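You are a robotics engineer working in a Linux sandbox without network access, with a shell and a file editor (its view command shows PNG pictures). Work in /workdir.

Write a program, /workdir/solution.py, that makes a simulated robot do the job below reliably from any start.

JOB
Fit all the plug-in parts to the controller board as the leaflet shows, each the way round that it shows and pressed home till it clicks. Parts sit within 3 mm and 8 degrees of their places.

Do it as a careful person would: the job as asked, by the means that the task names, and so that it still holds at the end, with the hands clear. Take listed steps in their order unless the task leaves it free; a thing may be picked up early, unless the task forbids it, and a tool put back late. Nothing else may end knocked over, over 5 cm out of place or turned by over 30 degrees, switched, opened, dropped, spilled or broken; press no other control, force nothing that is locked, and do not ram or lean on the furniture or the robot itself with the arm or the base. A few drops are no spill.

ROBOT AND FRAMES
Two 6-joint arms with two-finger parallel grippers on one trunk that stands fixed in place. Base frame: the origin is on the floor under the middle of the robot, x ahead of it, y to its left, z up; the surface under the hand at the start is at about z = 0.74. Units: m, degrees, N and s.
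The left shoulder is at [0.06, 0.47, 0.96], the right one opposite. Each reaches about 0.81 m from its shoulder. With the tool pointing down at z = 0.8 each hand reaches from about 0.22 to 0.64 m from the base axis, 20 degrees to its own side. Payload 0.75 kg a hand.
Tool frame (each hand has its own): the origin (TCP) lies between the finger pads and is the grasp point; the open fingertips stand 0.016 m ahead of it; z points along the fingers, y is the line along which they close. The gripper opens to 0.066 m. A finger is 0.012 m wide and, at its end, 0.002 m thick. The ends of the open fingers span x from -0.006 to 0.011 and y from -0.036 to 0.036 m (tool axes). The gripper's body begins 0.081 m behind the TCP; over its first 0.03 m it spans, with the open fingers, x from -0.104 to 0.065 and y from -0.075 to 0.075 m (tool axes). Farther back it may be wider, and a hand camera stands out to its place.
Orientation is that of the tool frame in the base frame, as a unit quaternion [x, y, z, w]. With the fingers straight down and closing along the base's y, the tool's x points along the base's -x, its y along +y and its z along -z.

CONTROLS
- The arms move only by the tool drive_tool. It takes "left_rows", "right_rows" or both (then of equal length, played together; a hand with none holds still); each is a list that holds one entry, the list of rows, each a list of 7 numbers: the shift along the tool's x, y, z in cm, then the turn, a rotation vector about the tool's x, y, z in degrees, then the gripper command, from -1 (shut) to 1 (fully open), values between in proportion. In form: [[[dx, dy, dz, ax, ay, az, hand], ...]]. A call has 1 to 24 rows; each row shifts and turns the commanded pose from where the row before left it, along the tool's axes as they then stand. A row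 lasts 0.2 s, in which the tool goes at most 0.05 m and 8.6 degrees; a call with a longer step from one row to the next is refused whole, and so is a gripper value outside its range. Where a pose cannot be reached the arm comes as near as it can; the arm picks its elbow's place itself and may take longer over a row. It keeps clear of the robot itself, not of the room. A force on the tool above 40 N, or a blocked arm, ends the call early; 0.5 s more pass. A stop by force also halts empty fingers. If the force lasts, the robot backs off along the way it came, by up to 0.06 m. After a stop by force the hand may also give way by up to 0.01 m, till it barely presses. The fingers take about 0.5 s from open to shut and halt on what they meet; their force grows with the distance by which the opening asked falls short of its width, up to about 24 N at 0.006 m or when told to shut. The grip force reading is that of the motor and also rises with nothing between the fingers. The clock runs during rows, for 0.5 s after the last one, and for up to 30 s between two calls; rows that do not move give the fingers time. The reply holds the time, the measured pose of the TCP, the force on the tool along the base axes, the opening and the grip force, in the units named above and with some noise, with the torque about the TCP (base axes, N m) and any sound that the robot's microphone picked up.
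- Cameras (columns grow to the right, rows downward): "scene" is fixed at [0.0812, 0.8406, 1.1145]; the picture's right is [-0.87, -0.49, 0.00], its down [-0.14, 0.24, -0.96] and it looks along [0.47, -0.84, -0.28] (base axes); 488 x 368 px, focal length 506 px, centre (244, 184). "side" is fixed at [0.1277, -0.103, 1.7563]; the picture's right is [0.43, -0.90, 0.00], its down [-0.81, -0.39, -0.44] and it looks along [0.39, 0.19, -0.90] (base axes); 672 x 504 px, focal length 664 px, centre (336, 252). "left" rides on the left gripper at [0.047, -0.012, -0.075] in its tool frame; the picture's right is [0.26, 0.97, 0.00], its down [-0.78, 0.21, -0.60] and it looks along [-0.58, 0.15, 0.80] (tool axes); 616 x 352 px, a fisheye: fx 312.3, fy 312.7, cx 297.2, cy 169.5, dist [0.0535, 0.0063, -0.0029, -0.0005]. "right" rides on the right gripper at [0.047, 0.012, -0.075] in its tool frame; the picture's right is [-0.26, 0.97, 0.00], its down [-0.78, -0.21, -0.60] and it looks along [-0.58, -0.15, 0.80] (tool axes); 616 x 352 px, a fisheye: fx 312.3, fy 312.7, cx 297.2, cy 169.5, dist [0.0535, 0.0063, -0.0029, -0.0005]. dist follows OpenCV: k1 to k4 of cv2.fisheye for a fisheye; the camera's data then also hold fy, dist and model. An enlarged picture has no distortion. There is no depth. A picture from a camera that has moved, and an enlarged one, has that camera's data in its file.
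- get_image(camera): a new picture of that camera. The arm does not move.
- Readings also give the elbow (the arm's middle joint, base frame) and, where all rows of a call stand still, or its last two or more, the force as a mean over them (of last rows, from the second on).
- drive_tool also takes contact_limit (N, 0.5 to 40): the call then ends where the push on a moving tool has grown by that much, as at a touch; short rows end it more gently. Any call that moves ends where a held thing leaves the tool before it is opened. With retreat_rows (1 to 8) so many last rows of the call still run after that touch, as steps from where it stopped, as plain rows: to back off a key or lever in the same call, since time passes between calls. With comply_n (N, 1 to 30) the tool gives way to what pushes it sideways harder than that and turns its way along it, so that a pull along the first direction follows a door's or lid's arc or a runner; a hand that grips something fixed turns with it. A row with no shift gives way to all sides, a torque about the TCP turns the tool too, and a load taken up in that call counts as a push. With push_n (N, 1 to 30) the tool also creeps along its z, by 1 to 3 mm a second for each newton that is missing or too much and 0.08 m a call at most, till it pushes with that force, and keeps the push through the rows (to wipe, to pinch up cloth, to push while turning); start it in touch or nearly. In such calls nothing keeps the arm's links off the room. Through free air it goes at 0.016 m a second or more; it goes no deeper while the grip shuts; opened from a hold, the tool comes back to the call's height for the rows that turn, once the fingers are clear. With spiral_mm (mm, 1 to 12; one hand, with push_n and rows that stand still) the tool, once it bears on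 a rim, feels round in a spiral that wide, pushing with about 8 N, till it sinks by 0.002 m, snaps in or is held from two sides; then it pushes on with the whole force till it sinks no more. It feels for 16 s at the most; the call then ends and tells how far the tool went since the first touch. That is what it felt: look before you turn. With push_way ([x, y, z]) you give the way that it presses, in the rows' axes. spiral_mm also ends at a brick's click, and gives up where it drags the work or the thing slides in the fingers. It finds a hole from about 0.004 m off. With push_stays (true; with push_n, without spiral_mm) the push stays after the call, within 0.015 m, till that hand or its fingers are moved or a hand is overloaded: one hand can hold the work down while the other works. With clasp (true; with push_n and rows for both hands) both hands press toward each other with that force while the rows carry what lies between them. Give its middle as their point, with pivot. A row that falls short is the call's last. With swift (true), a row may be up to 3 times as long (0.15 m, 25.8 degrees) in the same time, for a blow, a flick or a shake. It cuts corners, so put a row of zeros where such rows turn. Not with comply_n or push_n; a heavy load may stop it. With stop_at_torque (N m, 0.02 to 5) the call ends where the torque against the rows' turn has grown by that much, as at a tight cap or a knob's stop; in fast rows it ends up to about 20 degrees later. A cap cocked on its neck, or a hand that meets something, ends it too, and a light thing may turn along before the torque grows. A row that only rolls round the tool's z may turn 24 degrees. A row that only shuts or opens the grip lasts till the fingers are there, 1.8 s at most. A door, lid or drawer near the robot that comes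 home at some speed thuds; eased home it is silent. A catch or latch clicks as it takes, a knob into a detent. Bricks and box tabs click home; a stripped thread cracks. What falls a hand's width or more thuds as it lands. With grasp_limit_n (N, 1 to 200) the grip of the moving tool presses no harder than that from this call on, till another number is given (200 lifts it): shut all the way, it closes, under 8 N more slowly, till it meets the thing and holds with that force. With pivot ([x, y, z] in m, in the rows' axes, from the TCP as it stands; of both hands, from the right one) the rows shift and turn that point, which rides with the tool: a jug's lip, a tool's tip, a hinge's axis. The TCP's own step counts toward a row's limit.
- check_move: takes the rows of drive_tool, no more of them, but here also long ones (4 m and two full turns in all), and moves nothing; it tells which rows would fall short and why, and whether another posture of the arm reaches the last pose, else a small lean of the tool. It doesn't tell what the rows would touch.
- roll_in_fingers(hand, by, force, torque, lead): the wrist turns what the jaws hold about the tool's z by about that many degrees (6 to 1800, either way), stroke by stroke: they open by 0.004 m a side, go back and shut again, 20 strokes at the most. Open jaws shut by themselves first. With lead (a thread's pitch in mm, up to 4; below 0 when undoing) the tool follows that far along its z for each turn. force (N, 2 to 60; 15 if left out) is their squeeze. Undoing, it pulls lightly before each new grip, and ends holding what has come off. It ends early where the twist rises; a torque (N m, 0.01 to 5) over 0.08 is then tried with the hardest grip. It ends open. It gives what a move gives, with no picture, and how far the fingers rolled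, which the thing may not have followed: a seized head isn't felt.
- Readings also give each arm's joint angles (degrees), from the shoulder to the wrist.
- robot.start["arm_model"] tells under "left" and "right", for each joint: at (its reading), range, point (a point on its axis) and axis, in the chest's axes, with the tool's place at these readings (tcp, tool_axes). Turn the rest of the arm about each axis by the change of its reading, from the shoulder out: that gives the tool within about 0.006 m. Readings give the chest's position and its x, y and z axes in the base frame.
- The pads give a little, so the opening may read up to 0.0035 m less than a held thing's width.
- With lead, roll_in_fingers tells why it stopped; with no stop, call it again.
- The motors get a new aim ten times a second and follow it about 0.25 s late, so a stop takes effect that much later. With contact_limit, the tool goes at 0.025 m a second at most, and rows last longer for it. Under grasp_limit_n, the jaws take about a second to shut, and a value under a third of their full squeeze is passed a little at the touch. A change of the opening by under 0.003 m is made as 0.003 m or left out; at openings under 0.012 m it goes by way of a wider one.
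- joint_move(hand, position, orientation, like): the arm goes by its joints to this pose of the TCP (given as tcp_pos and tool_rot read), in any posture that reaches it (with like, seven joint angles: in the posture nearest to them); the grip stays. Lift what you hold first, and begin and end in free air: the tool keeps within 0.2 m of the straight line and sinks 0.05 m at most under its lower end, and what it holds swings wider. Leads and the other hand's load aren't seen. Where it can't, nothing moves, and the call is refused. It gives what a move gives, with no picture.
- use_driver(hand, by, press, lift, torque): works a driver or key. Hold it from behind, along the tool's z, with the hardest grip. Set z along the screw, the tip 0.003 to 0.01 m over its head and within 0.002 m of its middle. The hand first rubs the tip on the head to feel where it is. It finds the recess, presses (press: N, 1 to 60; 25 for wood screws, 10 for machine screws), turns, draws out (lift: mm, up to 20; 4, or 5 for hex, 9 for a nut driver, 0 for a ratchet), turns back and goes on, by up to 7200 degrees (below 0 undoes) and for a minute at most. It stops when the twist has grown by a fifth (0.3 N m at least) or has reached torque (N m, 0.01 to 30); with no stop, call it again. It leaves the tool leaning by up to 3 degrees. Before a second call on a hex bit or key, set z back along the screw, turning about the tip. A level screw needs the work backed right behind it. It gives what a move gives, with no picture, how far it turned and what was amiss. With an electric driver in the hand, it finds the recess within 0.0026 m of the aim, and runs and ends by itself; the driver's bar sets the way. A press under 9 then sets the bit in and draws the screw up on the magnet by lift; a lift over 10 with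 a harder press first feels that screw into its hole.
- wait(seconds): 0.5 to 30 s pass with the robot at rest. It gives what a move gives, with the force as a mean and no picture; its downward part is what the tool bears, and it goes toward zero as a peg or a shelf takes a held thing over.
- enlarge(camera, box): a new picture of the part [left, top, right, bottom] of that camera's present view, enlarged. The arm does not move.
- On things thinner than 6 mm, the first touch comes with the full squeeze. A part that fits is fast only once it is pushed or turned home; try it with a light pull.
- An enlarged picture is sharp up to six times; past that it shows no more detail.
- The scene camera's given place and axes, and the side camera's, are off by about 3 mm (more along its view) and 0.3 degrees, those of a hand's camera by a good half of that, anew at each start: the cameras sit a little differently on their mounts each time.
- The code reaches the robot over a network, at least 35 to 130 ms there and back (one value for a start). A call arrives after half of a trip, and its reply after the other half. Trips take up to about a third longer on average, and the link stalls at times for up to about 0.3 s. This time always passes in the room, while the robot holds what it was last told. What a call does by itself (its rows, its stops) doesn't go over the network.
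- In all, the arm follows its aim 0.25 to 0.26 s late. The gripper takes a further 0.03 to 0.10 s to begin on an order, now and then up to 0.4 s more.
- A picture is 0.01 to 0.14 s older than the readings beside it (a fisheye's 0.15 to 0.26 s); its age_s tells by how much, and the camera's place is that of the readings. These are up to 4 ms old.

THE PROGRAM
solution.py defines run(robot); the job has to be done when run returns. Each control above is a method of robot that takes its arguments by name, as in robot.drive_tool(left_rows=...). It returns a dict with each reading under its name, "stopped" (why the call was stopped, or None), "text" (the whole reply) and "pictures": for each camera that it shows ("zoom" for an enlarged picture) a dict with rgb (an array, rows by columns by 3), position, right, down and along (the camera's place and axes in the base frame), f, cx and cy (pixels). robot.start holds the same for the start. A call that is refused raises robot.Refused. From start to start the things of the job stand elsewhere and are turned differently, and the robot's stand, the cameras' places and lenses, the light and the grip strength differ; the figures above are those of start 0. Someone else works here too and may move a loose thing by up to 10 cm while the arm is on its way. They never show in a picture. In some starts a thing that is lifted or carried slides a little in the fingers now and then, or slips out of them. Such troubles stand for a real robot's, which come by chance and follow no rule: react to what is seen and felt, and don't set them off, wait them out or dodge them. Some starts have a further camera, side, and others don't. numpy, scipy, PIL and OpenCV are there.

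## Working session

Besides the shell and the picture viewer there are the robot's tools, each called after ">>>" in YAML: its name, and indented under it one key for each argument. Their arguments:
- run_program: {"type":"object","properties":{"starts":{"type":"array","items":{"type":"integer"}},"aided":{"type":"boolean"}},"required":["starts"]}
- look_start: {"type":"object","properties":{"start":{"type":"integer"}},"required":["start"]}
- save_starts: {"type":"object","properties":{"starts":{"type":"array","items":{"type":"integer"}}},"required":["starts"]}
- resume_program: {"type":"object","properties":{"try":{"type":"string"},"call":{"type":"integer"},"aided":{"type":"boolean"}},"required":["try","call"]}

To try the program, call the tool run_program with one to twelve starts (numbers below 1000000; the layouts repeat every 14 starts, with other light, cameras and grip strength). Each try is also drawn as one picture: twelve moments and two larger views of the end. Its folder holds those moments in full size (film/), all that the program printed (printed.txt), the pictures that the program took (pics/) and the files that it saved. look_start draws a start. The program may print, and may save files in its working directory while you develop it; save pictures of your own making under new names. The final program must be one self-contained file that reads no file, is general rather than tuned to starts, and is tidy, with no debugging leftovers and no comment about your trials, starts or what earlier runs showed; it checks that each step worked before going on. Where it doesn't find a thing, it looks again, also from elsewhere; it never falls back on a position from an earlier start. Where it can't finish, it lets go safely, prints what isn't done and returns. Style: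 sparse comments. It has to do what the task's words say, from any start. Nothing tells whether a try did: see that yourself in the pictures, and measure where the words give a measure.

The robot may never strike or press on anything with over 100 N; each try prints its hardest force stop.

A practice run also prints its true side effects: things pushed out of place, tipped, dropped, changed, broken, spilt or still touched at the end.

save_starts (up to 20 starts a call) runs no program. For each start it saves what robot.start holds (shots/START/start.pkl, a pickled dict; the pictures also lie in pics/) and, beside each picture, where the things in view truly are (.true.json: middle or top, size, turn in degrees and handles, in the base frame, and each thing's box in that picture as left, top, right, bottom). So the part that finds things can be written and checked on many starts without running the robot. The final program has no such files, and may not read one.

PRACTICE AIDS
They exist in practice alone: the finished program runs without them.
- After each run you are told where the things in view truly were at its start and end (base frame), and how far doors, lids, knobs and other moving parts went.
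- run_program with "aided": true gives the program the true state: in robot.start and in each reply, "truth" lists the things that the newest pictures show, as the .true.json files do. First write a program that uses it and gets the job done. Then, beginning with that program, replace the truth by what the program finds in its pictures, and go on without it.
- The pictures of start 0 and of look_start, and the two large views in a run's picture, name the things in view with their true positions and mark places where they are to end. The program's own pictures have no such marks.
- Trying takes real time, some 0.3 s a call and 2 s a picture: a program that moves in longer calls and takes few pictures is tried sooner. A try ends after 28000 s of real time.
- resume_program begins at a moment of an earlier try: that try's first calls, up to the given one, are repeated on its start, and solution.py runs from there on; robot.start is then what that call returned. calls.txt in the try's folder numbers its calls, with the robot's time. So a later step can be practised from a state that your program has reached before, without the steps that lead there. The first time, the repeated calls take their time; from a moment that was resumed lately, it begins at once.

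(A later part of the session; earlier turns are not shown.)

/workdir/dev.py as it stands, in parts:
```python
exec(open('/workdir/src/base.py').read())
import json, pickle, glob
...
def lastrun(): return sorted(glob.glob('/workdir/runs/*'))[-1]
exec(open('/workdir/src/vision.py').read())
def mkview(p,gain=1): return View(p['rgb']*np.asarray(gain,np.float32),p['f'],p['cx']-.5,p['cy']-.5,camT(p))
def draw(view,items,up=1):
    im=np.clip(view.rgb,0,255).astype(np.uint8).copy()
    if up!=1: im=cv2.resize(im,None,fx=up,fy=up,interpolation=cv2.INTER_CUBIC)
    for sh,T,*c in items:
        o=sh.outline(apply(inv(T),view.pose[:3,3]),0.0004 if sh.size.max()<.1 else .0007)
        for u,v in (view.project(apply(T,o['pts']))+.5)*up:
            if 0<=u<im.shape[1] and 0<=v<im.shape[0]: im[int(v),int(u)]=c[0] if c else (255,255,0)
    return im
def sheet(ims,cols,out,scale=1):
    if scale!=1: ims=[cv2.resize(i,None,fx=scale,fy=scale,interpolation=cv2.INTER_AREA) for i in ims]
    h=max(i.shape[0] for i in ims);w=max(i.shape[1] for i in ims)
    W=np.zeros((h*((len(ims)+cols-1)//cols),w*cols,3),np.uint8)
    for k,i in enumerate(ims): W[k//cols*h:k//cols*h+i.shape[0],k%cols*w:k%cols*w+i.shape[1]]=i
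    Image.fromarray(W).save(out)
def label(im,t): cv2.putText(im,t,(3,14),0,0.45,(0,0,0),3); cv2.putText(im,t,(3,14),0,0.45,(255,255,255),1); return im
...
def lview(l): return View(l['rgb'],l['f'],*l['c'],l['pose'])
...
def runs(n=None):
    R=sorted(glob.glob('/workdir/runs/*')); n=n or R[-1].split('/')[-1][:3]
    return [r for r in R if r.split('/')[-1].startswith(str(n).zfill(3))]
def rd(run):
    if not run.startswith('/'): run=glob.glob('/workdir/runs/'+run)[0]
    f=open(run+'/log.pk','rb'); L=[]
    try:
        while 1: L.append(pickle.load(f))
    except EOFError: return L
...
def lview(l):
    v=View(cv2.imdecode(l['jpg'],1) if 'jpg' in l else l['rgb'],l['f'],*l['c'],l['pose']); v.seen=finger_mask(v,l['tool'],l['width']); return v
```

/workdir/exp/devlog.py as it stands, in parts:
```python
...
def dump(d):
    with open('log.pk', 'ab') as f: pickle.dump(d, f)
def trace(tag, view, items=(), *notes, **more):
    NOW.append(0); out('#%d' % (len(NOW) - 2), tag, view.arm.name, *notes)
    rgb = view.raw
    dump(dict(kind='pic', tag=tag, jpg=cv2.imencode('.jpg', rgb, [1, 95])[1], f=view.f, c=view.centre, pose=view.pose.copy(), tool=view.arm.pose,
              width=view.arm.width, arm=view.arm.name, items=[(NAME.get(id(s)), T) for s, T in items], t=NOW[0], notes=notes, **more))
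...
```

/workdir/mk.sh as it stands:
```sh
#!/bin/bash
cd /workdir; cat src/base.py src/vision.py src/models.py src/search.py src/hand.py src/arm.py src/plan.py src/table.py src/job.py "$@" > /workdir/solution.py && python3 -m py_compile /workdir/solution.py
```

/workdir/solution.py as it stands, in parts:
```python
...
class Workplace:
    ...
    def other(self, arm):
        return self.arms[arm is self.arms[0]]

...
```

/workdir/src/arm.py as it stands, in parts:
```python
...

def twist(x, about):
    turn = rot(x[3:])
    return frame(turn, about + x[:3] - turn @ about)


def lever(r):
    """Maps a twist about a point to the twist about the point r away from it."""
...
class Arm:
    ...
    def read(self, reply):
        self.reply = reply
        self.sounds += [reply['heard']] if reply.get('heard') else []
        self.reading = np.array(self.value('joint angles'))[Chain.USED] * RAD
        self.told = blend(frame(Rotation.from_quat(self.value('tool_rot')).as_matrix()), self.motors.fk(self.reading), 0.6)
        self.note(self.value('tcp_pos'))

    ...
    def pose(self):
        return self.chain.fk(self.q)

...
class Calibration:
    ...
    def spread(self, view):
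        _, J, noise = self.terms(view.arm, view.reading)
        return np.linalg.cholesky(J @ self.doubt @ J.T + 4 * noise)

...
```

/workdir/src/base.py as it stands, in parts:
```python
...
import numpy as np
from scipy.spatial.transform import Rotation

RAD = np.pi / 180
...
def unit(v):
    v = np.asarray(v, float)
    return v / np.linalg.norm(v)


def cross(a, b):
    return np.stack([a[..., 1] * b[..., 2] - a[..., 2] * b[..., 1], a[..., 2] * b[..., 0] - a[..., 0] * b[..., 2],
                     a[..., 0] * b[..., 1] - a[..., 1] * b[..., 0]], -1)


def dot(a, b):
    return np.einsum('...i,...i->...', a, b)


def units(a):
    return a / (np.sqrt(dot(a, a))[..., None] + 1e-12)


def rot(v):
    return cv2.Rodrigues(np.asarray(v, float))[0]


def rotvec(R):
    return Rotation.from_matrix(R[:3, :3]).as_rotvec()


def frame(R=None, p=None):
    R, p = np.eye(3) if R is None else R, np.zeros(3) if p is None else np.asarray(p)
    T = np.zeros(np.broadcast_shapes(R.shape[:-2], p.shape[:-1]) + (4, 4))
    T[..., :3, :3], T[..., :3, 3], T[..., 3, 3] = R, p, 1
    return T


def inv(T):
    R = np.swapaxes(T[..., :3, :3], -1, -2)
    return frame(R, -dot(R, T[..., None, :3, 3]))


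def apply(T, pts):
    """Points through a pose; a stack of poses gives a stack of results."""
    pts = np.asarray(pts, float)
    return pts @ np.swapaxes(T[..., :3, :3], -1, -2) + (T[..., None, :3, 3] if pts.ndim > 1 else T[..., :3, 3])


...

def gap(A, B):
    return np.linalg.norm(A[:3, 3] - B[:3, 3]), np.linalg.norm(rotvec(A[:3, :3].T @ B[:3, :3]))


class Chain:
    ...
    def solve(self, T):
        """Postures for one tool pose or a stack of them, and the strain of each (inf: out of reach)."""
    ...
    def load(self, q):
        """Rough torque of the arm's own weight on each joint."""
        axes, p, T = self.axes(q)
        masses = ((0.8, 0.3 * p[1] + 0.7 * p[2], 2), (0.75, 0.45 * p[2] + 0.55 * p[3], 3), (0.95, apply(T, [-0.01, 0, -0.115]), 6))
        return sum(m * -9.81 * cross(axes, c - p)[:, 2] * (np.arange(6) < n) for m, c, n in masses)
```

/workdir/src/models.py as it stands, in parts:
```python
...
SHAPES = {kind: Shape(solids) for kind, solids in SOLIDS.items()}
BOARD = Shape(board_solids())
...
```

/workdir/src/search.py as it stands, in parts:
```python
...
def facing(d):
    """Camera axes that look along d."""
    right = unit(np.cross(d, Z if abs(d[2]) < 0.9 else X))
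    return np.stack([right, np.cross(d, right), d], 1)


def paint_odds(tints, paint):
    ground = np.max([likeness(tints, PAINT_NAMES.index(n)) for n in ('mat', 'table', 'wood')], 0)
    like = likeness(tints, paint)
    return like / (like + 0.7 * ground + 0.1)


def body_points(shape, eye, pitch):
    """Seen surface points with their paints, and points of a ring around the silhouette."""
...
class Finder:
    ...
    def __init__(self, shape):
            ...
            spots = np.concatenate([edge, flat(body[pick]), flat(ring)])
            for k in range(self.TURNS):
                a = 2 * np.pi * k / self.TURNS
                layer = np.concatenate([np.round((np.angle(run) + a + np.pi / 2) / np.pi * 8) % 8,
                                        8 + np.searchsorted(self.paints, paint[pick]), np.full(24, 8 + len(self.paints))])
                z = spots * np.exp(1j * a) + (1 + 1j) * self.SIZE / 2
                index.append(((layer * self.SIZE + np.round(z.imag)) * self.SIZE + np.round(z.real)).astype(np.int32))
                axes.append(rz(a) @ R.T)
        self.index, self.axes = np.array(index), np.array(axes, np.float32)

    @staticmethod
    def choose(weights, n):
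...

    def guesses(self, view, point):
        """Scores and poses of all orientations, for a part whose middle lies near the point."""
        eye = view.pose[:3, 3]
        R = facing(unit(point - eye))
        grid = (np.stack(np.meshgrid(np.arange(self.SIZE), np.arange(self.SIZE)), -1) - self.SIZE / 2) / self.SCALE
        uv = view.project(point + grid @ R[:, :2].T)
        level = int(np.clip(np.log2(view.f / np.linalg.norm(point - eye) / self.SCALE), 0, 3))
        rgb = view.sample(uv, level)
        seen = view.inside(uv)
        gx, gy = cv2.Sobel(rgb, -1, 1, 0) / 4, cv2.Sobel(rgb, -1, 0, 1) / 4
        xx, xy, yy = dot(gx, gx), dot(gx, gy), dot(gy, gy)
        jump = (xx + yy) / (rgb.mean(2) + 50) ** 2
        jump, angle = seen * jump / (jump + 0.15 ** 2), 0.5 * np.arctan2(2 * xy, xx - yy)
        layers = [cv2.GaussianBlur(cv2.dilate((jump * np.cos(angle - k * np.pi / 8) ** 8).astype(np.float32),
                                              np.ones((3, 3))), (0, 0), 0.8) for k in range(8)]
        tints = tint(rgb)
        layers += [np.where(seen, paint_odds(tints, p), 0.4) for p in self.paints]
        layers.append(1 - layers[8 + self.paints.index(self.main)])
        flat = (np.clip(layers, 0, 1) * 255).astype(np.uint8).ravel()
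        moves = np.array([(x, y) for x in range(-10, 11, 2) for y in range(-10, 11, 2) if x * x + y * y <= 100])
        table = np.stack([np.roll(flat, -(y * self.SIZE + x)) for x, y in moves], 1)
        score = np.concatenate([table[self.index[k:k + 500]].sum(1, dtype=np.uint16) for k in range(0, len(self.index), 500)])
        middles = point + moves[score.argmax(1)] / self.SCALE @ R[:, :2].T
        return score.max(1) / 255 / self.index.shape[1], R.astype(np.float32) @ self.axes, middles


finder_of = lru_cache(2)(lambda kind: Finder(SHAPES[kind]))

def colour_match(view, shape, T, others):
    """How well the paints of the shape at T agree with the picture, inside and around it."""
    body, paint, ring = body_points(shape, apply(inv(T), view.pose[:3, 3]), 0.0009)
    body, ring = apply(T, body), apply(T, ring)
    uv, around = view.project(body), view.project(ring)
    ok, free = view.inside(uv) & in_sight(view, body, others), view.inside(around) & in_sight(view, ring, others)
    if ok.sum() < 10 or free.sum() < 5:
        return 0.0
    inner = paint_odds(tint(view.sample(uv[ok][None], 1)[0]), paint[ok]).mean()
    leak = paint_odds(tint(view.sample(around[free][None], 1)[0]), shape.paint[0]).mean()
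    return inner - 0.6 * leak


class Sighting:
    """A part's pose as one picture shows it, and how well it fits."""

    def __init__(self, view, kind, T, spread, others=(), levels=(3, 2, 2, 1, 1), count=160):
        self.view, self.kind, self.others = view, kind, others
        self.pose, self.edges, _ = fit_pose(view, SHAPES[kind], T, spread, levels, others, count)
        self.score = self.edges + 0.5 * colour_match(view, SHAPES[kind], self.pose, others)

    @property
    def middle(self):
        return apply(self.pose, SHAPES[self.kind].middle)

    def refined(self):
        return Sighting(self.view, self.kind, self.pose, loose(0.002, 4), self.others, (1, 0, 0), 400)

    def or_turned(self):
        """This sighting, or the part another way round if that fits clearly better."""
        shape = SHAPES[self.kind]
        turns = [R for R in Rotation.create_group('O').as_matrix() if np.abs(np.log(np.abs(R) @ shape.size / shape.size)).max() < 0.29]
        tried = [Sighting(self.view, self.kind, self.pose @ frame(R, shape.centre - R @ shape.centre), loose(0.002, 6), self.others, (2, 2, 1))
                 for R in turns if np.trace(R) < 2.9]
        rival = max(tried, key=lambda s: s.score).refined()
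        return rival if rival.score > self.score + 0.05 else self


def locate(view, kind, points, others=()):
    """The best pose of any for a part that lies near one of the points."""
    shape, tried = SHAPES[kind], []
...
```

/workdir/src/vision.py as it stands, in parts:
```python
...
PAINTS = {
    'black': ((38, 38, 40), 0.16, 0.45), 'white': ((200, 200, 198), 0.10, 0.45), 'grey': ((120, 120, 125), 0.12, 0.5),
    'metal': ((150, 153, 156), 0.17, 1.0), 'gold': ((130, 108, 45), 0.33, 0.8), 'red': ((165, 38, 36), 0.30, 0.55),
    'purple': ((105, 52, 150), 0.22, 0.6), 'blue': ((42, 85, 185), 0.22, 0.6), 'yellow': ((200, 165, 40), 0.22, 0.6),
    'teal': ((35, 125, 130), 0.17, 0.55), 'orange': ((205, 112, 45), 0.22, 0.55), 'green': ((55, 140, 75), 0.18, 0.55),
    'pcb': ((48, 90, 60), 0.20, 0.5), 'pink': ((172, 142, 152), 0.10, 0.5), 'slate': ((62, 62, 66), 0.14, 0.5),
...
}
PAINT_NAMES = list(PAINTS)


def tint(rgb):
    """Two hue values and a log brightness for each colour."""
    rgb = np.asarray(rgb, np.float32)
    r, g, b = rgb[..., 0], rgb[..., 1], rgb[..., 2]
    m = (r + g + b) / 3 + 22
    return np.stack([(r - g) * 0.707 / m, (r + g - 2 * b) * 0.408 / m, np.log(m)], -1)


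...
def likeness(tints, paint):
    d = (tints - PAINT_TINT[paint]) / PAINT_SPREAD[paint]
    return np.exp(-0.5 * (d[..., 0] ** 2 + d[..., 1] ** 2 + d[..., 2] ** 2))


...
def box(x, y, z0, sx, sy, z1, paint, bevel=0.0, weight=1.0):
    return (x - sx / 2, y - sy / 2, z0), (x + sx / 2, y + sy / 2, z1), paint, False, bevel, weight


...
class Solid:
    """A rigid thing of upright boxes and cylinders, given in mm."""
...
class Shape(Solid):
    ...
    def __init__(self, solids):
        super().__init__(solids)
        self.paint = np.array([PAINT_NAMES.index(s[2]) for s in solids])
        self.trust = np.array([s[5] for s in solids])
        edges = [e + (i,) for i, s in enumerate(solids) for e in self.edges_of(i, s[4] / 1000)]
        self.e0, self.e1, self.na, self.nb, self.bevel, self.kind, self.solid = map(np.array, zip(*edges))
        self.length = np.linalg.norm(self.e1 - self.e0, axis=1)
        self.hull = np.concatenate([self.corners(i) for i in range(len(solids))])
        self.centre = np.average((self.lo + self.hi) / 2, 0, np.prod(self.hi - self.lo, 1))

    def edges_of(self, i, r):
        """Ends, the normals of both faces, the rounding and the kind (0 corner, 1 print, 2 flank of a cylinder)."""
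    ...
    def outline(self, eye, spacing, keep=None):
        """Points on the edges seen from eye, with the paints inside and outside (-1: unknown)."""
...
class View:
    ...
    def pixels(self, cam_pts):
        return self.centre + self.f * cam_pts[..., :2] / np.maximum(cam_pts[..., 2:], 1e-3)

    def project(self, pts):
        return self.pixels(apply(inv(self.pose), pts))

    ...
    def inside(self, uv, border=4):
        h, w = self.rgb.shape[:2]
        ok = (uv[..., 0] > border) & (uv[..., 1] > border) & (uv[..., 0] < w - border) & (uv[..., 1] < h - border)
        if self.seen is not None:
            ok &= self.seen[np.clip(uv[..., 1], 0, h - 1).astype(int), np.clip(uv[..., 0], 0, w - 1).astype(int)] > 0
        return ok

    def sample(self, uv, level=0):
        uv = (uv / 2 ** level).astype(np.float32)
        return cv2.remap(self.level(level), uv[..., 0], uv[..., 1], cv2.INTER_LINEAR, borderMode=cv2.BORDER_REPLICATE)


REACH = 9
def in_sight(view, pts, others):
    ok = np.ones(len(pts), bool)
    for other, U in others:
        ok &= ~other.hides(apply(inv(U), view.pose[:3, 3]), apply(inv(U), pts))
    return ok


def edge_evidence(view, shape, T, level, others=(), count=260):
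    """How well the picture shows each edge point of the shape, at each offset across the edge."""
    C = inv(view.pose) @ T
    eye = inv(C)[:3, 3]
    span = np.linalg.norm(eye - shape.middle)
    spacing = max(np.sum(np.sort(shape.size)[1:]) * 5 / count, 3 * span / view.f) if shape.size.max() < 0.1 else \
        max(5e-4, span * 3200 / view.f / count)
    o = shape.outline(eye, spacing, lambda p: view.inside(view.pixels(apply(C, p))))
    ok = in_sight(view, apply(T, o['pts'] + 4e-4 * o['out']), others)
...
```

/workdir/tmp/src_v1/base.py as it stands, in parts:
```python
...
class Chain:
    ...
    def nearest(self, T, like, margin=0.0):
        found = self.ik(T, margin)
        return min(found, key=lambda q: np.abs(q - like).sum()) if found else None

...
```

```bash
cd /workdir; grep -h -E "MB|RESYNC|TEXT|SETBACK" runs/027*/out.txt | cut -c1-200 | sort | uniq | head -30; python3 - <<'E'
s=open('src/vision.py').read()
a=s.index("def edge_evidence"); 
s=s[:a]+'''def edge_evidence(view, shape, T, level, others, count):
    """How well the picture shows each edge point of the shape, at each offset (pixels) across the edge."""
    C = inv(view.pose) @ T
    eye = inv(C)[:3, 3]
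    span = np.linalg.norm(eye - shape.middle)
    spacing = max(np.sum(np.sort(shape.size)[1:]) * 5 / count, 3 * span / view.f) if shape.size.max() < 0.1 else \\
        max(5e-4, span * 3200 / view.f / count)
    o = shape.outline(eye, spacing, lambda p: view.inside(view.pixels(apply(C, p))))
    ok = in_sight(view, apply(T, o['pts'] + 4e-4 * o['out']), others)
    if ok.sum() < 12:
        return None
    o = {k: v[ok] for k, v in o.items()}
    cam = apply(C, o['pts'])
    uv = view.pixels(cam)
    run = view.pixels(cam + 1e-4 * units(shape.e1 - shape.e0)[o['e']] @ C[:3, :3].T) - uv
    weight = o['weight'] * np.clip(np.linalg.norm(run, axis=1) * cam[:, 2] / view.f / 1e-4 * 1.2, 0, 1)
    run = units(run)
    normal = np.stack([run[:, 1], -run[:, 0]], 1)
    normal *= np.sign(dot(normal, view.pixels(cam + 1e-4 * o['out'] @ C[:3, :3].T) - uv))[:, None]
    step = 2 ** level
    line = uv[:, None] + normal[:, None] * (step * np.arange(-REACH - 2, REACH + 3))[None, :, None]
    along = max(step, 2) * run[:, None]
    rgb = (view.sample(line, level) + view.sample(line + along, level) + view.sample(line - along, level)) / 3
    jump = np.linalg.norm(rgb[:, 3:-1] - rgb[:, 1:-3], axis=2) / (rgb[:, 2:-2].mean(2) + 50)
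    tints = tint(rgb)
    inner, outer = o['inner'][:, None], o['outer'][:, None]
    fits = 0.08 + likeness(tints[:, :-4], inner)
    beyond = np.where(outer < 0, 1.15 - likeness(tints[:, 4:], inner) * (inner != METAL) * 0.8, 0.15 + likeness(tints[:, 4:], np.maximum(outer, 0)))
    a, b, c = jump[:, :-2], jump[:, 1:-1], jump[:, 2:]
    peak = (b >= a) & (b > c)
    offset = step * (np.arange(-REACH + 1, REACH) + np.where(peak, 0.5 * (a - c) / np.minimum(a - 2 * b + c, -1e-6), 0))
    strength = peak * b * b / (b * b + 0.12 ** 2) * np.sqrt(fits * beyond)[:, 1:-1]
    grad = (np.concatenate([normal, -dot(normal, cam[:, :2] / cam[:, 2:])[:, None]], 1) * view.f / cam[:, 2:]) @ view.pose[:3, :3].T
    J = np.concatenate([grad, cross(apply(T, o['pts']) - apply(T, shape.middle), grad)], 1)
    return J, offset, strength, weight, weight * spacing * 1000


def fit_pose(views, shape, T, spread, levels, others=(), count=260):
    """Refine the pose T, whose likely error (shift, turn; base axes) the columns of spread span.

    Gives the pose, how well its edges show, their length in the pictures (mm) and the covariance."""
    prior, stiff = T, np.linalg.inv(spread @ spread.T)
    for level in levels:
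        found = [e for view in views if (e := edge_evidence(view, shape, T, level, others, count))]
        if not found:
            return T, 0.0, 0.0, spread @ spread.T
        J, offset, strength, weight, length = map(np.concatenate, zip(*found))
        step, pivot = 2 ** level, apply(T, shape.middle)
        off = np.concatenate([pivot - apply(prior, shape.middle), rotvec(T[:3, :3] @ prior[:3, :3].T)])
        d = np.zeros(6)
        for width in (4.0, 3.0, 2.0, 1.4, 1.0, 0.8) if level else (3.0, 2.0, 1.3, 0.9, 0.7, 0.7):
            vote = strength ** 2 * np.exp(-0.5 * ((offset - (J @ d)[:, None]) / (width * step)) ** 2)
            total = vote.sum(1)
            w = weight * total / (total + 0.08) / (2.0 * step * max(width, 1)) ** 2
            H = (J.T * w) @ J + stiff
            d = np.linalg.solve(H, (J.T * w) @ ((vote * offset).sum(1) / (total + 1e-9)) - stiff @ off)
        T = twist(d, pivot) @ T
    shown = (strength * np.exp(-0.5 * ((offset - (J @ d)[:, None]) / (1.1 * max(step, 1.5))) ** 2)).max(1)
    return T, np.average(shown, weights=length), length.sum(), np.linalg.inv(H)


def loose(shift, turn):
    return np.diag(np.concatenate([np.ones(3) * shift, np.ones(3) * turn * RAD]))
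'''
s=s.replace("PAINT_NAMES = list(PAINTS)\n","PAINT_NAMES = list(PAINTS)\nMETAL = PAINT_NAMES.index('metal')\n")
open('src/vision.py','w').write(s)
s=open('src/arm.py').read()
t='''def twist(x, about):
    turn = rot(x[3:])
    return frame(turn, about + x[:3] - turn @ about)


'''
s=s.replace(t,''); open('src/arm.py','w').write(s)
s=open('src/base.py').read()
s=s.replace("def gap(A, B):",t.replace('about','pivot')+"def gap(A, B):"); open('src/base.py','w').write(s)

s=open('src/search.py').read()
a=s.index("def colour_match")
s=s[:a]+'''def colour_match(view, shape, T, others):
    """How well the paints of the shape at T agree with the picture, inside and around it, and over what area (mm2)."""
    body, paint, ring = body_points(shape, apply(inv(T), view.pose[:3, 3]), 0.001)
    body, ring = apply(T, body), apply(T, ring)
    uv, around = view.project(body), view.project(ring)
    ok, free = view.inside(uv) & in_sight(view, body, others), view.inside(around) & in_sight(view, ring, others)
    if ok.sum() < 10 or free.sum() < 5:
        return 0.0, 1
    inner = np.maximum(paint_odds(tint(view.sample(uv[ok][None], 1)[0]), paint[ok]), MIRROR * (paint[ok] == METAL)).mean()
    leak = paint_odds(tint(view.sample(around[free][None], 1)[0]), shape.paint[0]).mean()
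    return inner - 0.6 * leak, ok.sum()


MIRROR, E0, C0, LAM = 0.45, 0.2, 0.35, 0.15


class Sighting:
    """A part's pose as some pictures show it; score tells how well it fits, evidence how much of them it explains."""

    def __init__(self, views, kind, T, spread, others=(), levels=(3, 2, 2, 1, 1), count=160):
        self.views, self.kind, self.others = views, kind, others
        self.pose, self.edges, length, _ = fit_pose(views, SHAPES[kind], T, spread, levels, others, count)
        colours, areas = np.transpose([colour_match(view, SHAPES[kind], self.pose, others) for view in views])
        self.score = self.edges + 0.5 * np.average(colours, weights=areas)
        self.evidence = (self.edges - E0) * length + LAM * (colours - C0) @ areas

    @property
    def middle(self):
        return apply(self.pose, SHAPES[self.kind].middle)

    def refined(self):
        return Sighting(self.views, self.kind, self.pose, loose(0.002, 4), self.others, (1, 0, 0), 400)

    def or_turned(self, margin=0.0):
        """This sighting, or the part another way round if that explains more."""
        shape = SHAPES[self.kind]
        turns = [R for R in Rotation.create_group('O').as_matrix() if np.abs(np.log(np.abs(R) @ shape.bulk / shape.bulk)).max() < 0.29]
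        tried = [Sighting(self.views, self.kind, self.pose @ frame(R, shape.centre - R @ shape.centre), loose(0.002, 6), self.others, (2, 2, 1))
                 for R in turns if np.trace(R) < 2.9]
        rival = best_of(tried, 2)
        return rival if rival.evidence > self.evidence + margin * abs(self.evidence) else self


def best_of(sightings, n):
    return max((s.refined() for s in sorted(sightings, key=lambda s: -s.evidence)[:n]), key=lambda s: s.evidence)


def locate(views, kind, point, others=()):
    """The best pose of any for a part that lies near the point."""
    shape, finder = SHAPES[kind], finder_of(kind)
    axes = np.float32(facing(unit(point - views[0].pose[:3, 3]))) @ finder.axes
    score, normal, pull = 0, 1e-3 * np.eye(3), 1e-3 * point
    for view in views:
        shown, middles = finder.guesses(view, point, axes)
        rays = units(middles - view.pose[:3, 3])
        across = np.eye(3) - rays[:, :, None] * rays[:, None]
        score, normal, pull = score + shown, normal + across, pull + dot(across, middles[:, None])
    middles = np.linalg.solve(normal, pull[..., None])[..., 0]
    level = np.abs(axes[:, 2]).max(1) > np.cos(11 * RAD)
    used, tried = [], []
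    for ranking, enough in ((score + level, 9), (score, 14)):
        for i in np.argsort(-ranking)[:400]:
            if len(used) < enough and all(np.trace(axes[i].T @ R) < 1 + 2 * np.cos(22 * RAD) for R in used):
                used.append(rot(rotvec(axes[i].astype(float))))
                tried.append(Sighting(views, kind, frame(used[-1], middles[i] - used[-1] @ shape.middle), loose(0.004, 12), others, (2, 2, 1, 1)))
    return best_of(tried, 3).or_turned()
'''
s=s.replace('''    def guesses(self, view, point):
        """Scores and poses of all orientations, for a part whose middle lies near the point."""''','''    def guesses(self, view, point, axes):
        """The score and the middle of a part near the point, for each of these orientations."""''')
s=s.replace('''        middles = point + moves[score.argmax(1)] / self.SCALE @ R[:, :2].T
        return score.max(1) / 255 / self.index.shape[1], R.astype(np.float32) @ self.axes, middles''','''        score = score[self.nearest.query((R.T @ axes).reshape(-1, 9))[1]]
        return score.max(1) / 255 / self.index.shape[1], point + moves[score.argmax(1)] / self.SCALE @ R[:, :2].T''')
s=s.replace("np.array(axes, np.float32)\n","np.array(axes, np.float32)\n        self.nearest = KDTree(self.axes.reshape(-1, 9))\n")
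s=s.replace("for x in range(-10, 11, 2) for y in range(-10, 11, 2) if x * x + y * y <= 100","for x in range(-12, 13, 2) for y in range(-12, 13, 2) if x * x + y * y <= 150")
open('src/search.py','w').write(s)
s=open('src/base.py').read()
s=s.replace("from scipy.spatial.transform","from scipy.spatial import KDTree\nfrom scipy.spatial.transform"); open('src/base.py','w').write(s)
s=open('src/vision.py').read()
s=s.replace("np.prod(self.hi - self.lo, 1))\n","np.prod(self.hi - self.lo, 1))\n        self.bulk = self.hi[0] - self.lo[0] if np.ptp(self.hi[0] - self.lo[0]) < 0.015 and self.hi[0, 2] - self.lo[0, 2] > 0.01 else self.size\n")
open('src/vision.py','w').write(s)
E
cat > tmp/loc.py <<'E'
exec(open('/workdir/dev.py').read())
import sys,time
from multiprocessing import Pool
def cases():
    C=[]
    for r in runs(27):
        L=rd(r); ch=[l for l in L if l['kind']=='chart'][0]; P=[l for l in L if l['kind']=='pic' and l['tag']=='set']
        for n in sorted({l['n'] for l in P}):
            V=[l for l in P if l['n']==n]
            if len(V)==3: C.append(dict(run=r[-3:],n=n,kind=V[0]['notes'][0],V=V,W=ch['W'],truth=V[0]['truth'],point=V[0]['point'],board=ch['board'],mat=ch['mat'],half=ch['half']))
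    return sorted(C,key=lambda c:c['kind'])
C=cases()
def others(c): return [(BOARD,c['board']),(Solid([box(0,0,-12,*(c['half']*2000),-1,'mat')]),c['mat'])]
def one(i):
    c=C[i]; V=[lview(l) for l in c['V']]; t=time.time()
    p=c['point']+np.random.default_rng(i).normal(0,.002,3)
    s=locate([V[k] for k in USE],c['kind'],p,others(c)); t=time.time()-t
    k=[k for k in range(3) if k not in USE][-1]
    third=Sighting([V[k]],c['kind'],s.pose,loose(.001,1),others(c),(1,0))
    return dict(pose=s.pose,edges=s.edges,score=s.score,ev=s.evidence,t=t,third=third.score)
def judge(c,T):
    t=c['truth']
    if t is None: return None
    U=inv(c['W'])@T; d=(apply(U,SHAPES[c['kind']].middle)-t['centre'])*1e3
    tilt=np.arccos(np.clip(U[2,2],-1,1))/RAD; yaw=np.arctan2(U[1,0],U[0,0])/RAD
    per=180 if c['kind'] in('heat sink','relay') else 360
    return d,tilt-t['tilt'],(yaw-t['yaw']+per/2)%per-per/2
if __name__=='__main__':
    USE=eval(sys.argv[1]); I=[i for i,c in enumerate(C) if len(sys.argv)<3 or any(k in c['kind'] for k in sys.argv[2].split(','))]
    if len(sys.argv)>3: exec(sys.argv[3])
    with Pool(2) as p: R=dict(zip(I,p.map(one,I,8)))
    pickle.dump(R,open('tmp/loc.pk','wb'))
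    for i,r in R.items():
        c=C[i]; j=judge(c,r['pose'])
        if (j and (np.linalg.norm(j[0])>3 or abs(j[1])>6 or abs(j[2])>6)) or r['score']<.7 or r['third']<.6:
            print(i,c['run'],c['kind'],'sc %.2f ev %.0f third %.2f'%(r['score'],r['ev'],r['third']), j and (np.round(j[0],1),'tilt %.0f(%d) yaw %.0f'%(j[1],c['truth']['tilt'],j[2])))
    for k in sorted({C[i]['kind'] for i in I}):
        rr=[r for i,r in R.items() if C[i]['kind']==k]; J=[judge(C[i],r['pose']) for i,r in R.items() if C[i]['kind']==k]
        print(k,len(rr),'score',np.percentile([r['score'] for r in rr],[10,50]).round(2),'ev',np.percentile([r['ev'] for r in rr],[10,50]).round(),'t %.1f'%np.mean([r['t'] for r in rr]), J[0] and np.median([j[0] for j in J],0).round(1))
E
export OMP_NUM_THREADS=1 OPENBLAS_NUM_THREADS=1; time python3 tmp/loc.py "(0,1)"
```

```text
   6.1 TEXT left left joints allow a turn about the tool's z of: [130.0, -210.0]
   6.2 TEXT left left joints allow a turn about the tool's z of: [130.0, -210.0]
   6.2 TEXT left left joints allow a turn about the tool's z of: [210.0, -130.0]
   6.2 TEXT right right joints allow a turn about the tool's z of: [130.0, -210.0]
   6.3 TEXT left left joints allow a turn about the tool's z of: [130.0, -210.0]
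   6.3 TEXT left left joints allow a turn about the tool's z of: [210.0, -130.0]
   6.4 TEXT left left joints allow a turn about the tool's z of: [210.0, -130.0]
  12.6 TEXT right right joints allow a turn about the tool's z of: [170.0, -170.0]
  12.8 TEXT right right joints allow a turn about the tool's z of: [170.0, -170.0]
  12.9 RESYNC right 7.31 0.52 45.7 51.0 44.9 0.0 74.2 -0.0
  12.9 TEXT right right joints allow a turn about the tool's z of: [170.0, -170.0]
  13.0 TEXT right right joints allow a turn about the tool's z of: [170.0, -170.0]
  13.2 TEXT right right joints allow a turn about the tool's z of: [170.0, -170.0]
  45.3 TEXT left left joints allow a turn about the tool's z of: [160.0, -180.0]
  47.5 TEXT left left joints allow a turn about the tool's z of: [170.0, -170.0]
  48.5 TEXT left left joints allow a turn about the tool's z of: [170.0, -170.0]
  48.6 TEXT left left joints allow a turn about the tool's z of: [170.0, -170.0]
  50.2 TEXT left left joints allow a turn about the tool's z of: [170.0, -170.0]
  50.4 TEXT left left joints allow a turn about the tool's z of: [170.0, -170.0]
  57.7 RESYNC left 7.10 1.24 46.6 52.6 46.1 -0.4 66.5 71.1
  77.8 RESYNC left 7.14 0.98 9.5 43.2 52.0 -12.4 62.8 -119.6
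 103.3 TEXT right right joints allow a turn about the tool's z of: [170.0, -170.0]
 106.0 TEXT right right joints allow a turn about the tool's z of: [170.0, -170.0]
 106.3 TEXT right right joints allow a turn about the tool's z of: [170.0, -170.0]
 107.9 TEXT right right joints allow a turn about the tool's z of: [170.0, -170.0]
 110.1 TEXT right right joints allow a turn about the tool's z of: [170.0, -180.0]
 111.0 TEXT right right joints allow a turn about the tool's z of: [170.0, -170.0]
 111.2 TEXT right right joints allow a turn about the tool's z of: [170.0, -170.0]
 125.6 MB 200
 127.3 MB 199
17 201 heat sink sc 0.63 ev 95 third 1.12 (array([ 0.7, -1.2, -1.1]), 'tilt -0(90) yaw -0')
19 202 heat sink sc 0.92 ev 189 third 1.08 (array([-1.9,  2.1, -2.3]), 'tilt 1(0) yaw 0')
20 202 heat sink sc 1.02 ev 257 third 1.01 (array([-3.4,  2.1, -0.8]), 'tilt 1(0) yaw -1')
21 202 heat sink sc 0.88 ev 182 third 1.09 (array([-3.1,  2.9, -1.9]), 'tilt 0(90) yaw 89')
28 204 heat sink sc 0.68 ev 115 third 0.68 (array([2.6, 0.4, 1.5]), 'tilt 15(0) yaw 4')
29 204 heat sink sc 0.89 ev 184 third 1.11 (array([ 3.9, -1.3, -0.5]), 'tilt 0(0) yaw -0')
30 205 heat sink sc 0.80 ev 158 third 0.85 (array([ 0.6,  0.7, -0.3]), 'tilt 10(0) yaw 1')
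32 205 heat sink sc 0.76 ev 146 third 0.62 (array([-1.8, -0.4,  0.9]), 'tilt 11(0) yaw -2')
35 207 heat sink sc 0.67 ev 108 third 0.62 (array([-0.6, -1.5,  1.6]), 'tilt 18(0) yaw -8')
37 207 heat sink sc 0.80 ev 155 third 1.06 (array([ 1.6, -2. , -1.7]), 'tilt 1(0) yaw -0')
43 202 knob sc 1.08 ev 125 third 0.04 None
48 201 plug sc 0.94 ev 195 third 1.14 (array([ 0.5,  0.4, -0.3]), 'tilt -1(90) yaw -179')
49 201 plug sc 0.96 ev 204 third 1.09 (array([ 0.3, -0.5, -0.2]), 'tilt -1(90) yaw -180')
50 201 plug sc 0.93 ev 202 third 1.03 (array([ 0.1, -0.1, -0.4]), 'tilt -0(90) yaw 180')
51 201 plug sc 0.86 ev 170 third 1.08 (array([ 0.2, -0.2,  0. ]), 'tilt -1(90) yaw -180')
52 202 plug sc 1.00 ev 206 third 1.07 (array([-1. , -0.1, -1.2]), 'tilt 0(90) yaw -179')
53 202 plug sc 1.03 ev 216 third 1.21 (array([-2.6, -0.5, -1. ]), 'tilt -1(90) yaw -180')
54 202 plug sc 0.89 ev 166 third 1.20 (array([-3.3,  0.7, -1.4]), 'tilt 0(90) yaw 180')
55 202 plug sc 0.81 ev 124 third 0.91 (array([-3.2, -0.2, -1.1]), 'tilt -0(90) yaw -109')
56 203 plug sc 0.98 ev 212 third 1.14 (array([-0. , -0.9, -0.6]), 'tilt -1(90) yaw 180')
57 203 plug sc 0.98 ev 214 third 1.02 (array([-0.2, -0.8, -0.3]), 'tilt -1(90) yaw 180')
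58 203 plug sc 1.08 ev 223 third 1.11 (array([-0.2, -0.1, -0.5]), 'tilt -1(90) yaw 180')
59 203 plug sc 0.84 ev 117 third 1.05 (array([ 0.7, -0.7, -0.2]), 'tilt -0(180) yaw 180')
60 204 plug sc 0.86 ev 165 third 1.07 (array([ 3.2,  0.6, -0.3]), 'tilt -1(90) yaw 180')
61 204 plug sc 0.99 ev 206 third 0.97 (array([ 2.9,  0.4, -0.4]), 'tilt 0(90) yaw 180')
62 204 plug sc 0.99 ev 215 third 1.10 (array([ 4.2,  0.1, -0.4]), 'tilt -0(90) yaw 180')
63 204 plug sc 1.04 ev 219 third 0.92 (array([ 4.2,  0.8, -0.2]), 'tilt 1(90) yaw 179')
64 205 plug sc 0.93 ev 187 third 1.01 (array([-1.2, -0.4, -0.4]), 'tilt -0(90) yaw -180')
65 205 plug sc 0.89 ev 176 third 1.06 (array([-0.9, -0.2, -0.3]), 'tilt -0(90) yaw 179')
66 205 plug sc 0.89 ev 180 third 1.08 (array([-0.5,  0.1, -0.7]), 'tilt -1(90) yaw -180')
67 205 plug sc 1.00 ev 211 third 0.95 (array([-1.4, -0.6, -0.3]), 'tilt -1(90) yaw -180')
68 207 plug sc 1.05 ev 219 third 1.17 (array([ 0.9,  0.5, -0.9]), 'tilt -1(90) yaw -179')
69 207 plug sc 1.08 ev 233 third 1.19 (array([ 0.3,  0.1, -0.1]), 'tilt -2(90) yaw -179')
70 207 plug sc 1.03 ev 221 third 1.13 (array([ 0.6, -0.8, -0.3]), 'tilt 0(90) yaw -180')
71 207 plug sc 0.99 ev 218 third 1.13 (array([ 1.5, -0.2, -0.5]), 'tilt -1(90) yaw 180')
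72 208 plug sc 1.01 ev 209 third 1.16 (array([-0.2,  0.6, -0.3]), 'tilt -2(90) yaw -180')
73 208 plug sc 0.98 ev 209 third 1.18 (array([ 0.3,  0. , -0.3]), 'tilt -0(90) yaw -179')
74 208 plug sc 0.92 ev 199 third 1.04 (array([ 0. , -0.2, -0.8]), 'tilt -0(90) yaw 179')
75 208 plug sc 0.97 ev 205 third 1.08 (array([ 0.4, -0.1, -0.8]), 'tilt -1(90) yaw -180')
78 203 processor sc 0.69 ev 206 third 0.73 (array([-0. , -0.9,  0.3]), 'tilt 3(0) yaw -1')
79 204 processor sc 0.63 ev 163 third 1.02 (array([-3. , -1.2,  0.1]), 'tilt 2(0) yaw -0')
84 202 purple driver sc 0.91 ev 231 third 1.00 (array([-1.8,  2.1, -1.6]), 'tilt 1(0) yaw -0')
91 202 red driver sc 1.00 ev 252 third 1.12 (array([-2.4,  1.5, -1.4]), 'tilt 1(0) yaw -0')
93 204 red driver sc 0.83 ev 201 third 0.90 (array([ 3.3, -2.1, -0.6]), 'tilt 0(177) yaw -1')
102 207 red fuse sc 1.14 ev 136 third 0.06 None
106 203 regulator sc 0.69 ev 133 third 0.67 (array([-0.5, -0.9, -0.7]), 'tilt -0(176) yaw 0')
108 205 regulator sc 0.49 ev 53 third 0.37 (array([ 1. , -4.2, -9.8]), 'tilt 0(176) yaw -1')
120 203 yellow driver sc 0.04 ev -87 third 0.04 (array([ 1.8,  4.6, -0.5]), 'tilt 97(0) yaw 112')
121 204 yellow driver sc 0.86 ev 214 third 0.89 (array([ 2.2, -2.5, -0.1]), 'tilt -0(168) yaw 179')
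blue driver 7 score [0.82 0.85] ev [186. 208.] t 1.1 [ 0.2 -0.2 -0.2]
blue fuse 7 score [0.95 1.01] ev [108. 117.] t 0.8 None
heat sink 28 score [0.73 0.89] ev [130. 188.] t 1.6 [ 0.1 -0.1 -0.1]
knob 6 score [1.03 1.09] ev [101. 124.] t 1.0 None
plug 28 score [0.86 0.98] ev [166. 206.] t 0.9 [ 0.1 -0.1 -0.4]
processor 7 score [0.67 0.77] ev [189. 258.] t 1.5 [-0.6 -0.6  0.1]
purple driver 7 score [0.89 0.93] ev [217. 242.] t 1.4 [ 0.1 -0.5 -0.2]
red driver 7 score [0.8  0.83] ev [182. 201.] t 1.4 [-0.1 -0.5 -0.5]
red fuse 7 score [0.94 1.02] ev [106. 120.] t 0.8 None
regulator 7 score [0.61 0.91] ev [101. 207.] t 1.4 [-0.2 -0.6 -0.2]
relay 7 score [0.86 0.91] ev [158. 177.] t 1.0 [-0.1 -0.2 -0.5]
yellow driver 7 score [0.53 0.9 ] ev [ 93. 228.] t 1.4 [ 0.3  0.1 -0.2]
real	1m19.420s
user	2m32.020s
sys	0m1.199s
```

```bash
cd /workdir && cat > tmp/lv.py <<'E'
exec(open('/workdir/tmp/loc.py').read().split("if __name__")[0])
R=pickle.load(open('tmp/loc.pk','rb')); ims=[]
for i in eval('np.r_['+sys.argv[1]+']'):
    c=C[i]
    for l in c['V']:
        v=lview(l); im=draw(v,[(SHAPES[c['kind']],R[i]['pose'])]); u,w=np.clip(v.project(c['point']).astype(int),130,486)
        ims.append(label(im[w-130:w+130,u-130:u+130].copy(),'%d %.2f'%(i,R[i]['score'])))
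sheet(ims,6,'tmp/a.png')
E
python3 tmp/lv.py 21,28,30,35,17,108,121,106; ls runs/00[1-6]*/ | head -50
```

```text
runs/002_start0/:
calls.txt
film
film.png
pics
printed.txt
solution.py

runs/003_start2/:
calls.txt
film
film.png
pics
printed.txt
solution.py

runs/005_start0/:
calls.txt
film
film.png
pics
printed.txt
solution.py

runs/006_start0/:
calls.txt
film
film.png
log.pkl
pics
printed.txt
solution.py
```

View /workdir/tmp/a.png

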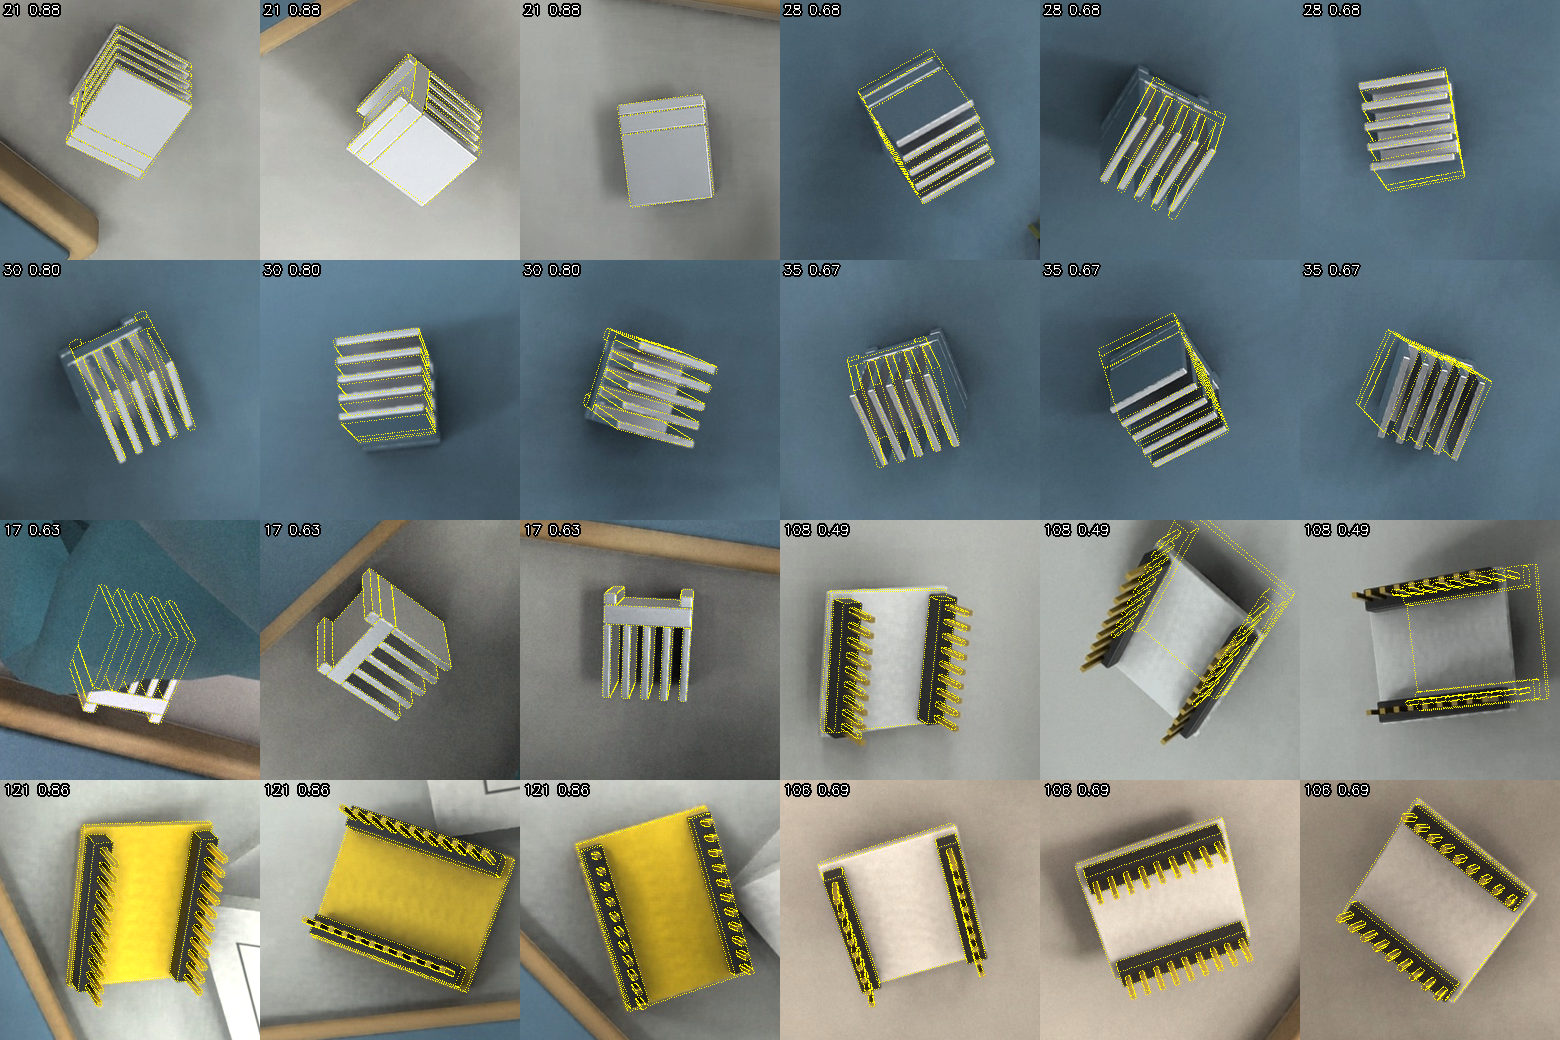

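```bash
cd /workdir && python3 - <<'E'
s=open('src/search.py').read()
a=s.index("def locate(")
s=s[:a]+'''def unlike(axes, ranking, n):
    """The n best orientations that differ clearly from each other."""
    used = []
    for i in np.argsort(-ranking)[:400]:
        if len(used) < n and all(np.trace(axes[i].T @ axes[k]) < 1 + 2 * np.cos(22 * RAD) for k in used):
            used.append(i)
    return used


def locate(views, kind, point, floor, others=()):
    """The best pose of any for a part that lies near the point, level on a floor of that height or any other way."""
    shape, finder = SHAPES[kind], finder_of(kind)
    eyes = np.array([view.pose[:3, 3] for view in views])
    axes = facing(unit(point - eyes[0])) @ finder.axes
    scores, middles = map(np.array, zip(*(finder.guesses(view, point, axes) for view in views)))
    rays, tried = units(middles - eyes[:, None]), []

    def attempt(R, middle, spread):
        tried.append(Sighting(views, kind, frame(R, middle - R @ shape.middle), spread, others, (2, 2, 1, 1)))

    for i in unlike(axes, scores.sum(0) + (np.abs(axes[:, 2]).max(1) > np.cos(11 * RAD)), 7):
        k = np.abs(axes[i, 2]).argmax()
        R = rot(rotvec(axes[i]))
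        R = rot(cross(R[:, k] * np.sign(R[2, k]), Z)) @ R
        spots = eyes + rays[:, i] * ((floor + ((shape.middle - shape.hull) @ R[2]).max() - eyes[:, 2]) / rays[:, i, 2])[:, None]
        for spot in spots if np.ptp(spots, axis=0).max() > 0.003 else [spots.mean(0)]:
            attempt(R, spot, np.diag([.004, .004, .0005, .3 * RAD, .3 * RAD, 12 * RAD]))
    for i in unlike(axes, scores.sum(0), 6):
        across = np.eye(3) - rays[:, i, :, None] * rays[:, i, None]
        attempt(rot(rotvec(axes[i])), np.linalg.solve(across.sum(0) + 1e-3 * np.eye(3), dot(across, eyes[:, None]).sum(0) + 1e-3 * point),
                loose(0.004, 12))
    return best_of(tried, 4).or_turned()
'''
open('src/search.py','w').write(s)
s=open('tmp/loc.py').read()
s=s.replace("c['kind'],p,others(c)); t=","c['kind'],p,floor(c),others(c)); t=").replace("def one(i):","def floor(c): return .752 if (np.abs(apply(inv(c['mat']),c['point'])[:2])<c['half']).all() else .74\ndef one(i):")
s=s.replace("yaw-t['yaw']+per/2","yaw-t['yaw']+180*(c['kind']=='plug')+per/2").replace("np.linalg.norm(j[0])>3","np.linalg.norm(j[0])>5")
open('tmp/loc.py','w').write(s)
E
export OMP_NUM_THREADS=1 OPENBLAS_NUM_THREADS=1; time python3 tmp/loc.py "(0,1)"; ls runs/002_start0/pics runs/005_start0/pics | grep png | head -40; cat runs/002_start0/solution.py | head -30
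```

```text
17 201 heat sink sc 0.63 ev 95 third 1.12 (array([ 0.7, -1.2, -1.1]), 'tilt 0(90) yaw -0')
21 202 heat sink sc 0.88 ev 182 third 1.09 (array([-3.1,  2.9, -1.9]), 'tilt 0(90) yaw 89')
30 205 heat sink sc 0.80 ev 158 third 0.85 (array([ 0.6,  0.7, -0.3]), 'tilt 10(0) yaw 1')
32 205 heat sink sc 0.76 ev 146 third 0.62 (array([-1.8, -0.4,  0.9]), 'tilt 11(0) yaw -2')
43 202 knob sc 1.08 ev 125 third 0.04 None
55 202 plug sc 0.81 ev 124 third 0.91 (array([-3.2, -0.2, -1.1]), 'tilt -0(90) yaw 68')
78 203 processor sc 0.69 ev 206 third 0.73 (array([-0. , -0.9,  0.3]), 'tilt 3(0) yaw -1')
79 204 processor sc 0.63 ev 163 third 1.02 (array([-3. , -1.2,  0.1]), 'tilt 2(0) yaw -0')
95 207 red driver sc 0.82 ev 196 third 0.87 (array([ 0.7, -1.1, -1. ]), 'tilt 0(177) yaw 180')
102 207 red fuse sc 1.14 ev 136 third 0.06 None
106 203 regulator sc 0.69 ev 133 third 0.67 (array([-0.5, -0.9, -0.7]), 'tilt -0(176) yaw 0')
108 205 regulator sc 0.43 ev 33 third 0.71 (array([-0.7, -1.9,  0.2]), 'tilt 0(176) yaw 0')
120 203 yellow driver sc 0.04 ev -102 third 0.04 (array([-3.2,  1.8, 16.1]), 'tilt 85(0) yaw -22')
blue driver 7 score [0.82 0.85] ev [186. 208.] t 1.4 [ 0.2 -0.2 -0.2]
blue fuse 7 score [0.94 1.01] ev [108. 117.] t 0.9 None
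heat sink 28 score [0.79 0.89] ev [154. 190.] t 1.4 [ 0.1 -0.2 -0.1]
knob 6 score [1.02 1.08] ev [102. 124.] t 0.8 None
plug 28 score [0.86 0.98] ev [166. 206.] t 0.8 [ 0.1 -0.1 -0.4]
processor 7 score [0.67 0.77] ev [189. 258.] t 1.5 [-0.6 -0.6  0.1]
purple driver 7 score [0.89 0.93] ev [217. 242.] t 1.4 [ 0.1 -0.5 -0.2]
red driver 7 score [0.8  0.83] ev [182. 201.] t 1.3 [-0.1 -0.4 -0.5]
red fuse 7 score [0.94 1.02] ev [106. 119.] t 0.7 None
regulator 7 score [0.59 0.91] ev [ 93. 207.] t 1.2 [-0.4 -0.6 -0.1]
relay 7 score [0.86 0.91] ev [158. 177.] t 1.0 [-0.1 -0.2 -0.5]
yellow driver 7 score [0.53 0.9 ] ev [ 88. 228.] t 1.4 [ 0.1  0.1 -0.1]
000_left.png
000_right.png
000_scene.png
000_side.png
001_zoom.png
002_zoom.png
003_zoom.png
004_zoom.png
005_zoom.png
006_zoom.png
007_zoom.png
008_zoom.png
009_zoom.png
010_zoom.png
011_zoom.png
012_zoom.png
013_zoom.png
000_left.png
000_right.png
000_scene.png
000_side.png
064_left.png
065_zoom.png
066_zoom.png
068_left.png
069_zoom.png
def run(robot):
    for box in ([310,0,610,250],[330,15,430,90],[390,30,490,105],[450,45,550,120],[510,60,610,135],[310,70,410,145],[370,85,470,160],[430,100,530,175],[490,120,590,195],[305,115,405,190],[365,140,465,215],[440,165,540,240],[290,200,440,312]):
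        r = robot.enlarge(camera='side', box=box)
        print(r['text'][-300:], {k:(v['rgb'].shape, v['f']) for k,v in r['pictures'].items()})
real	1m14.639s
user	2m24.782s
sys	0m0.693s
```

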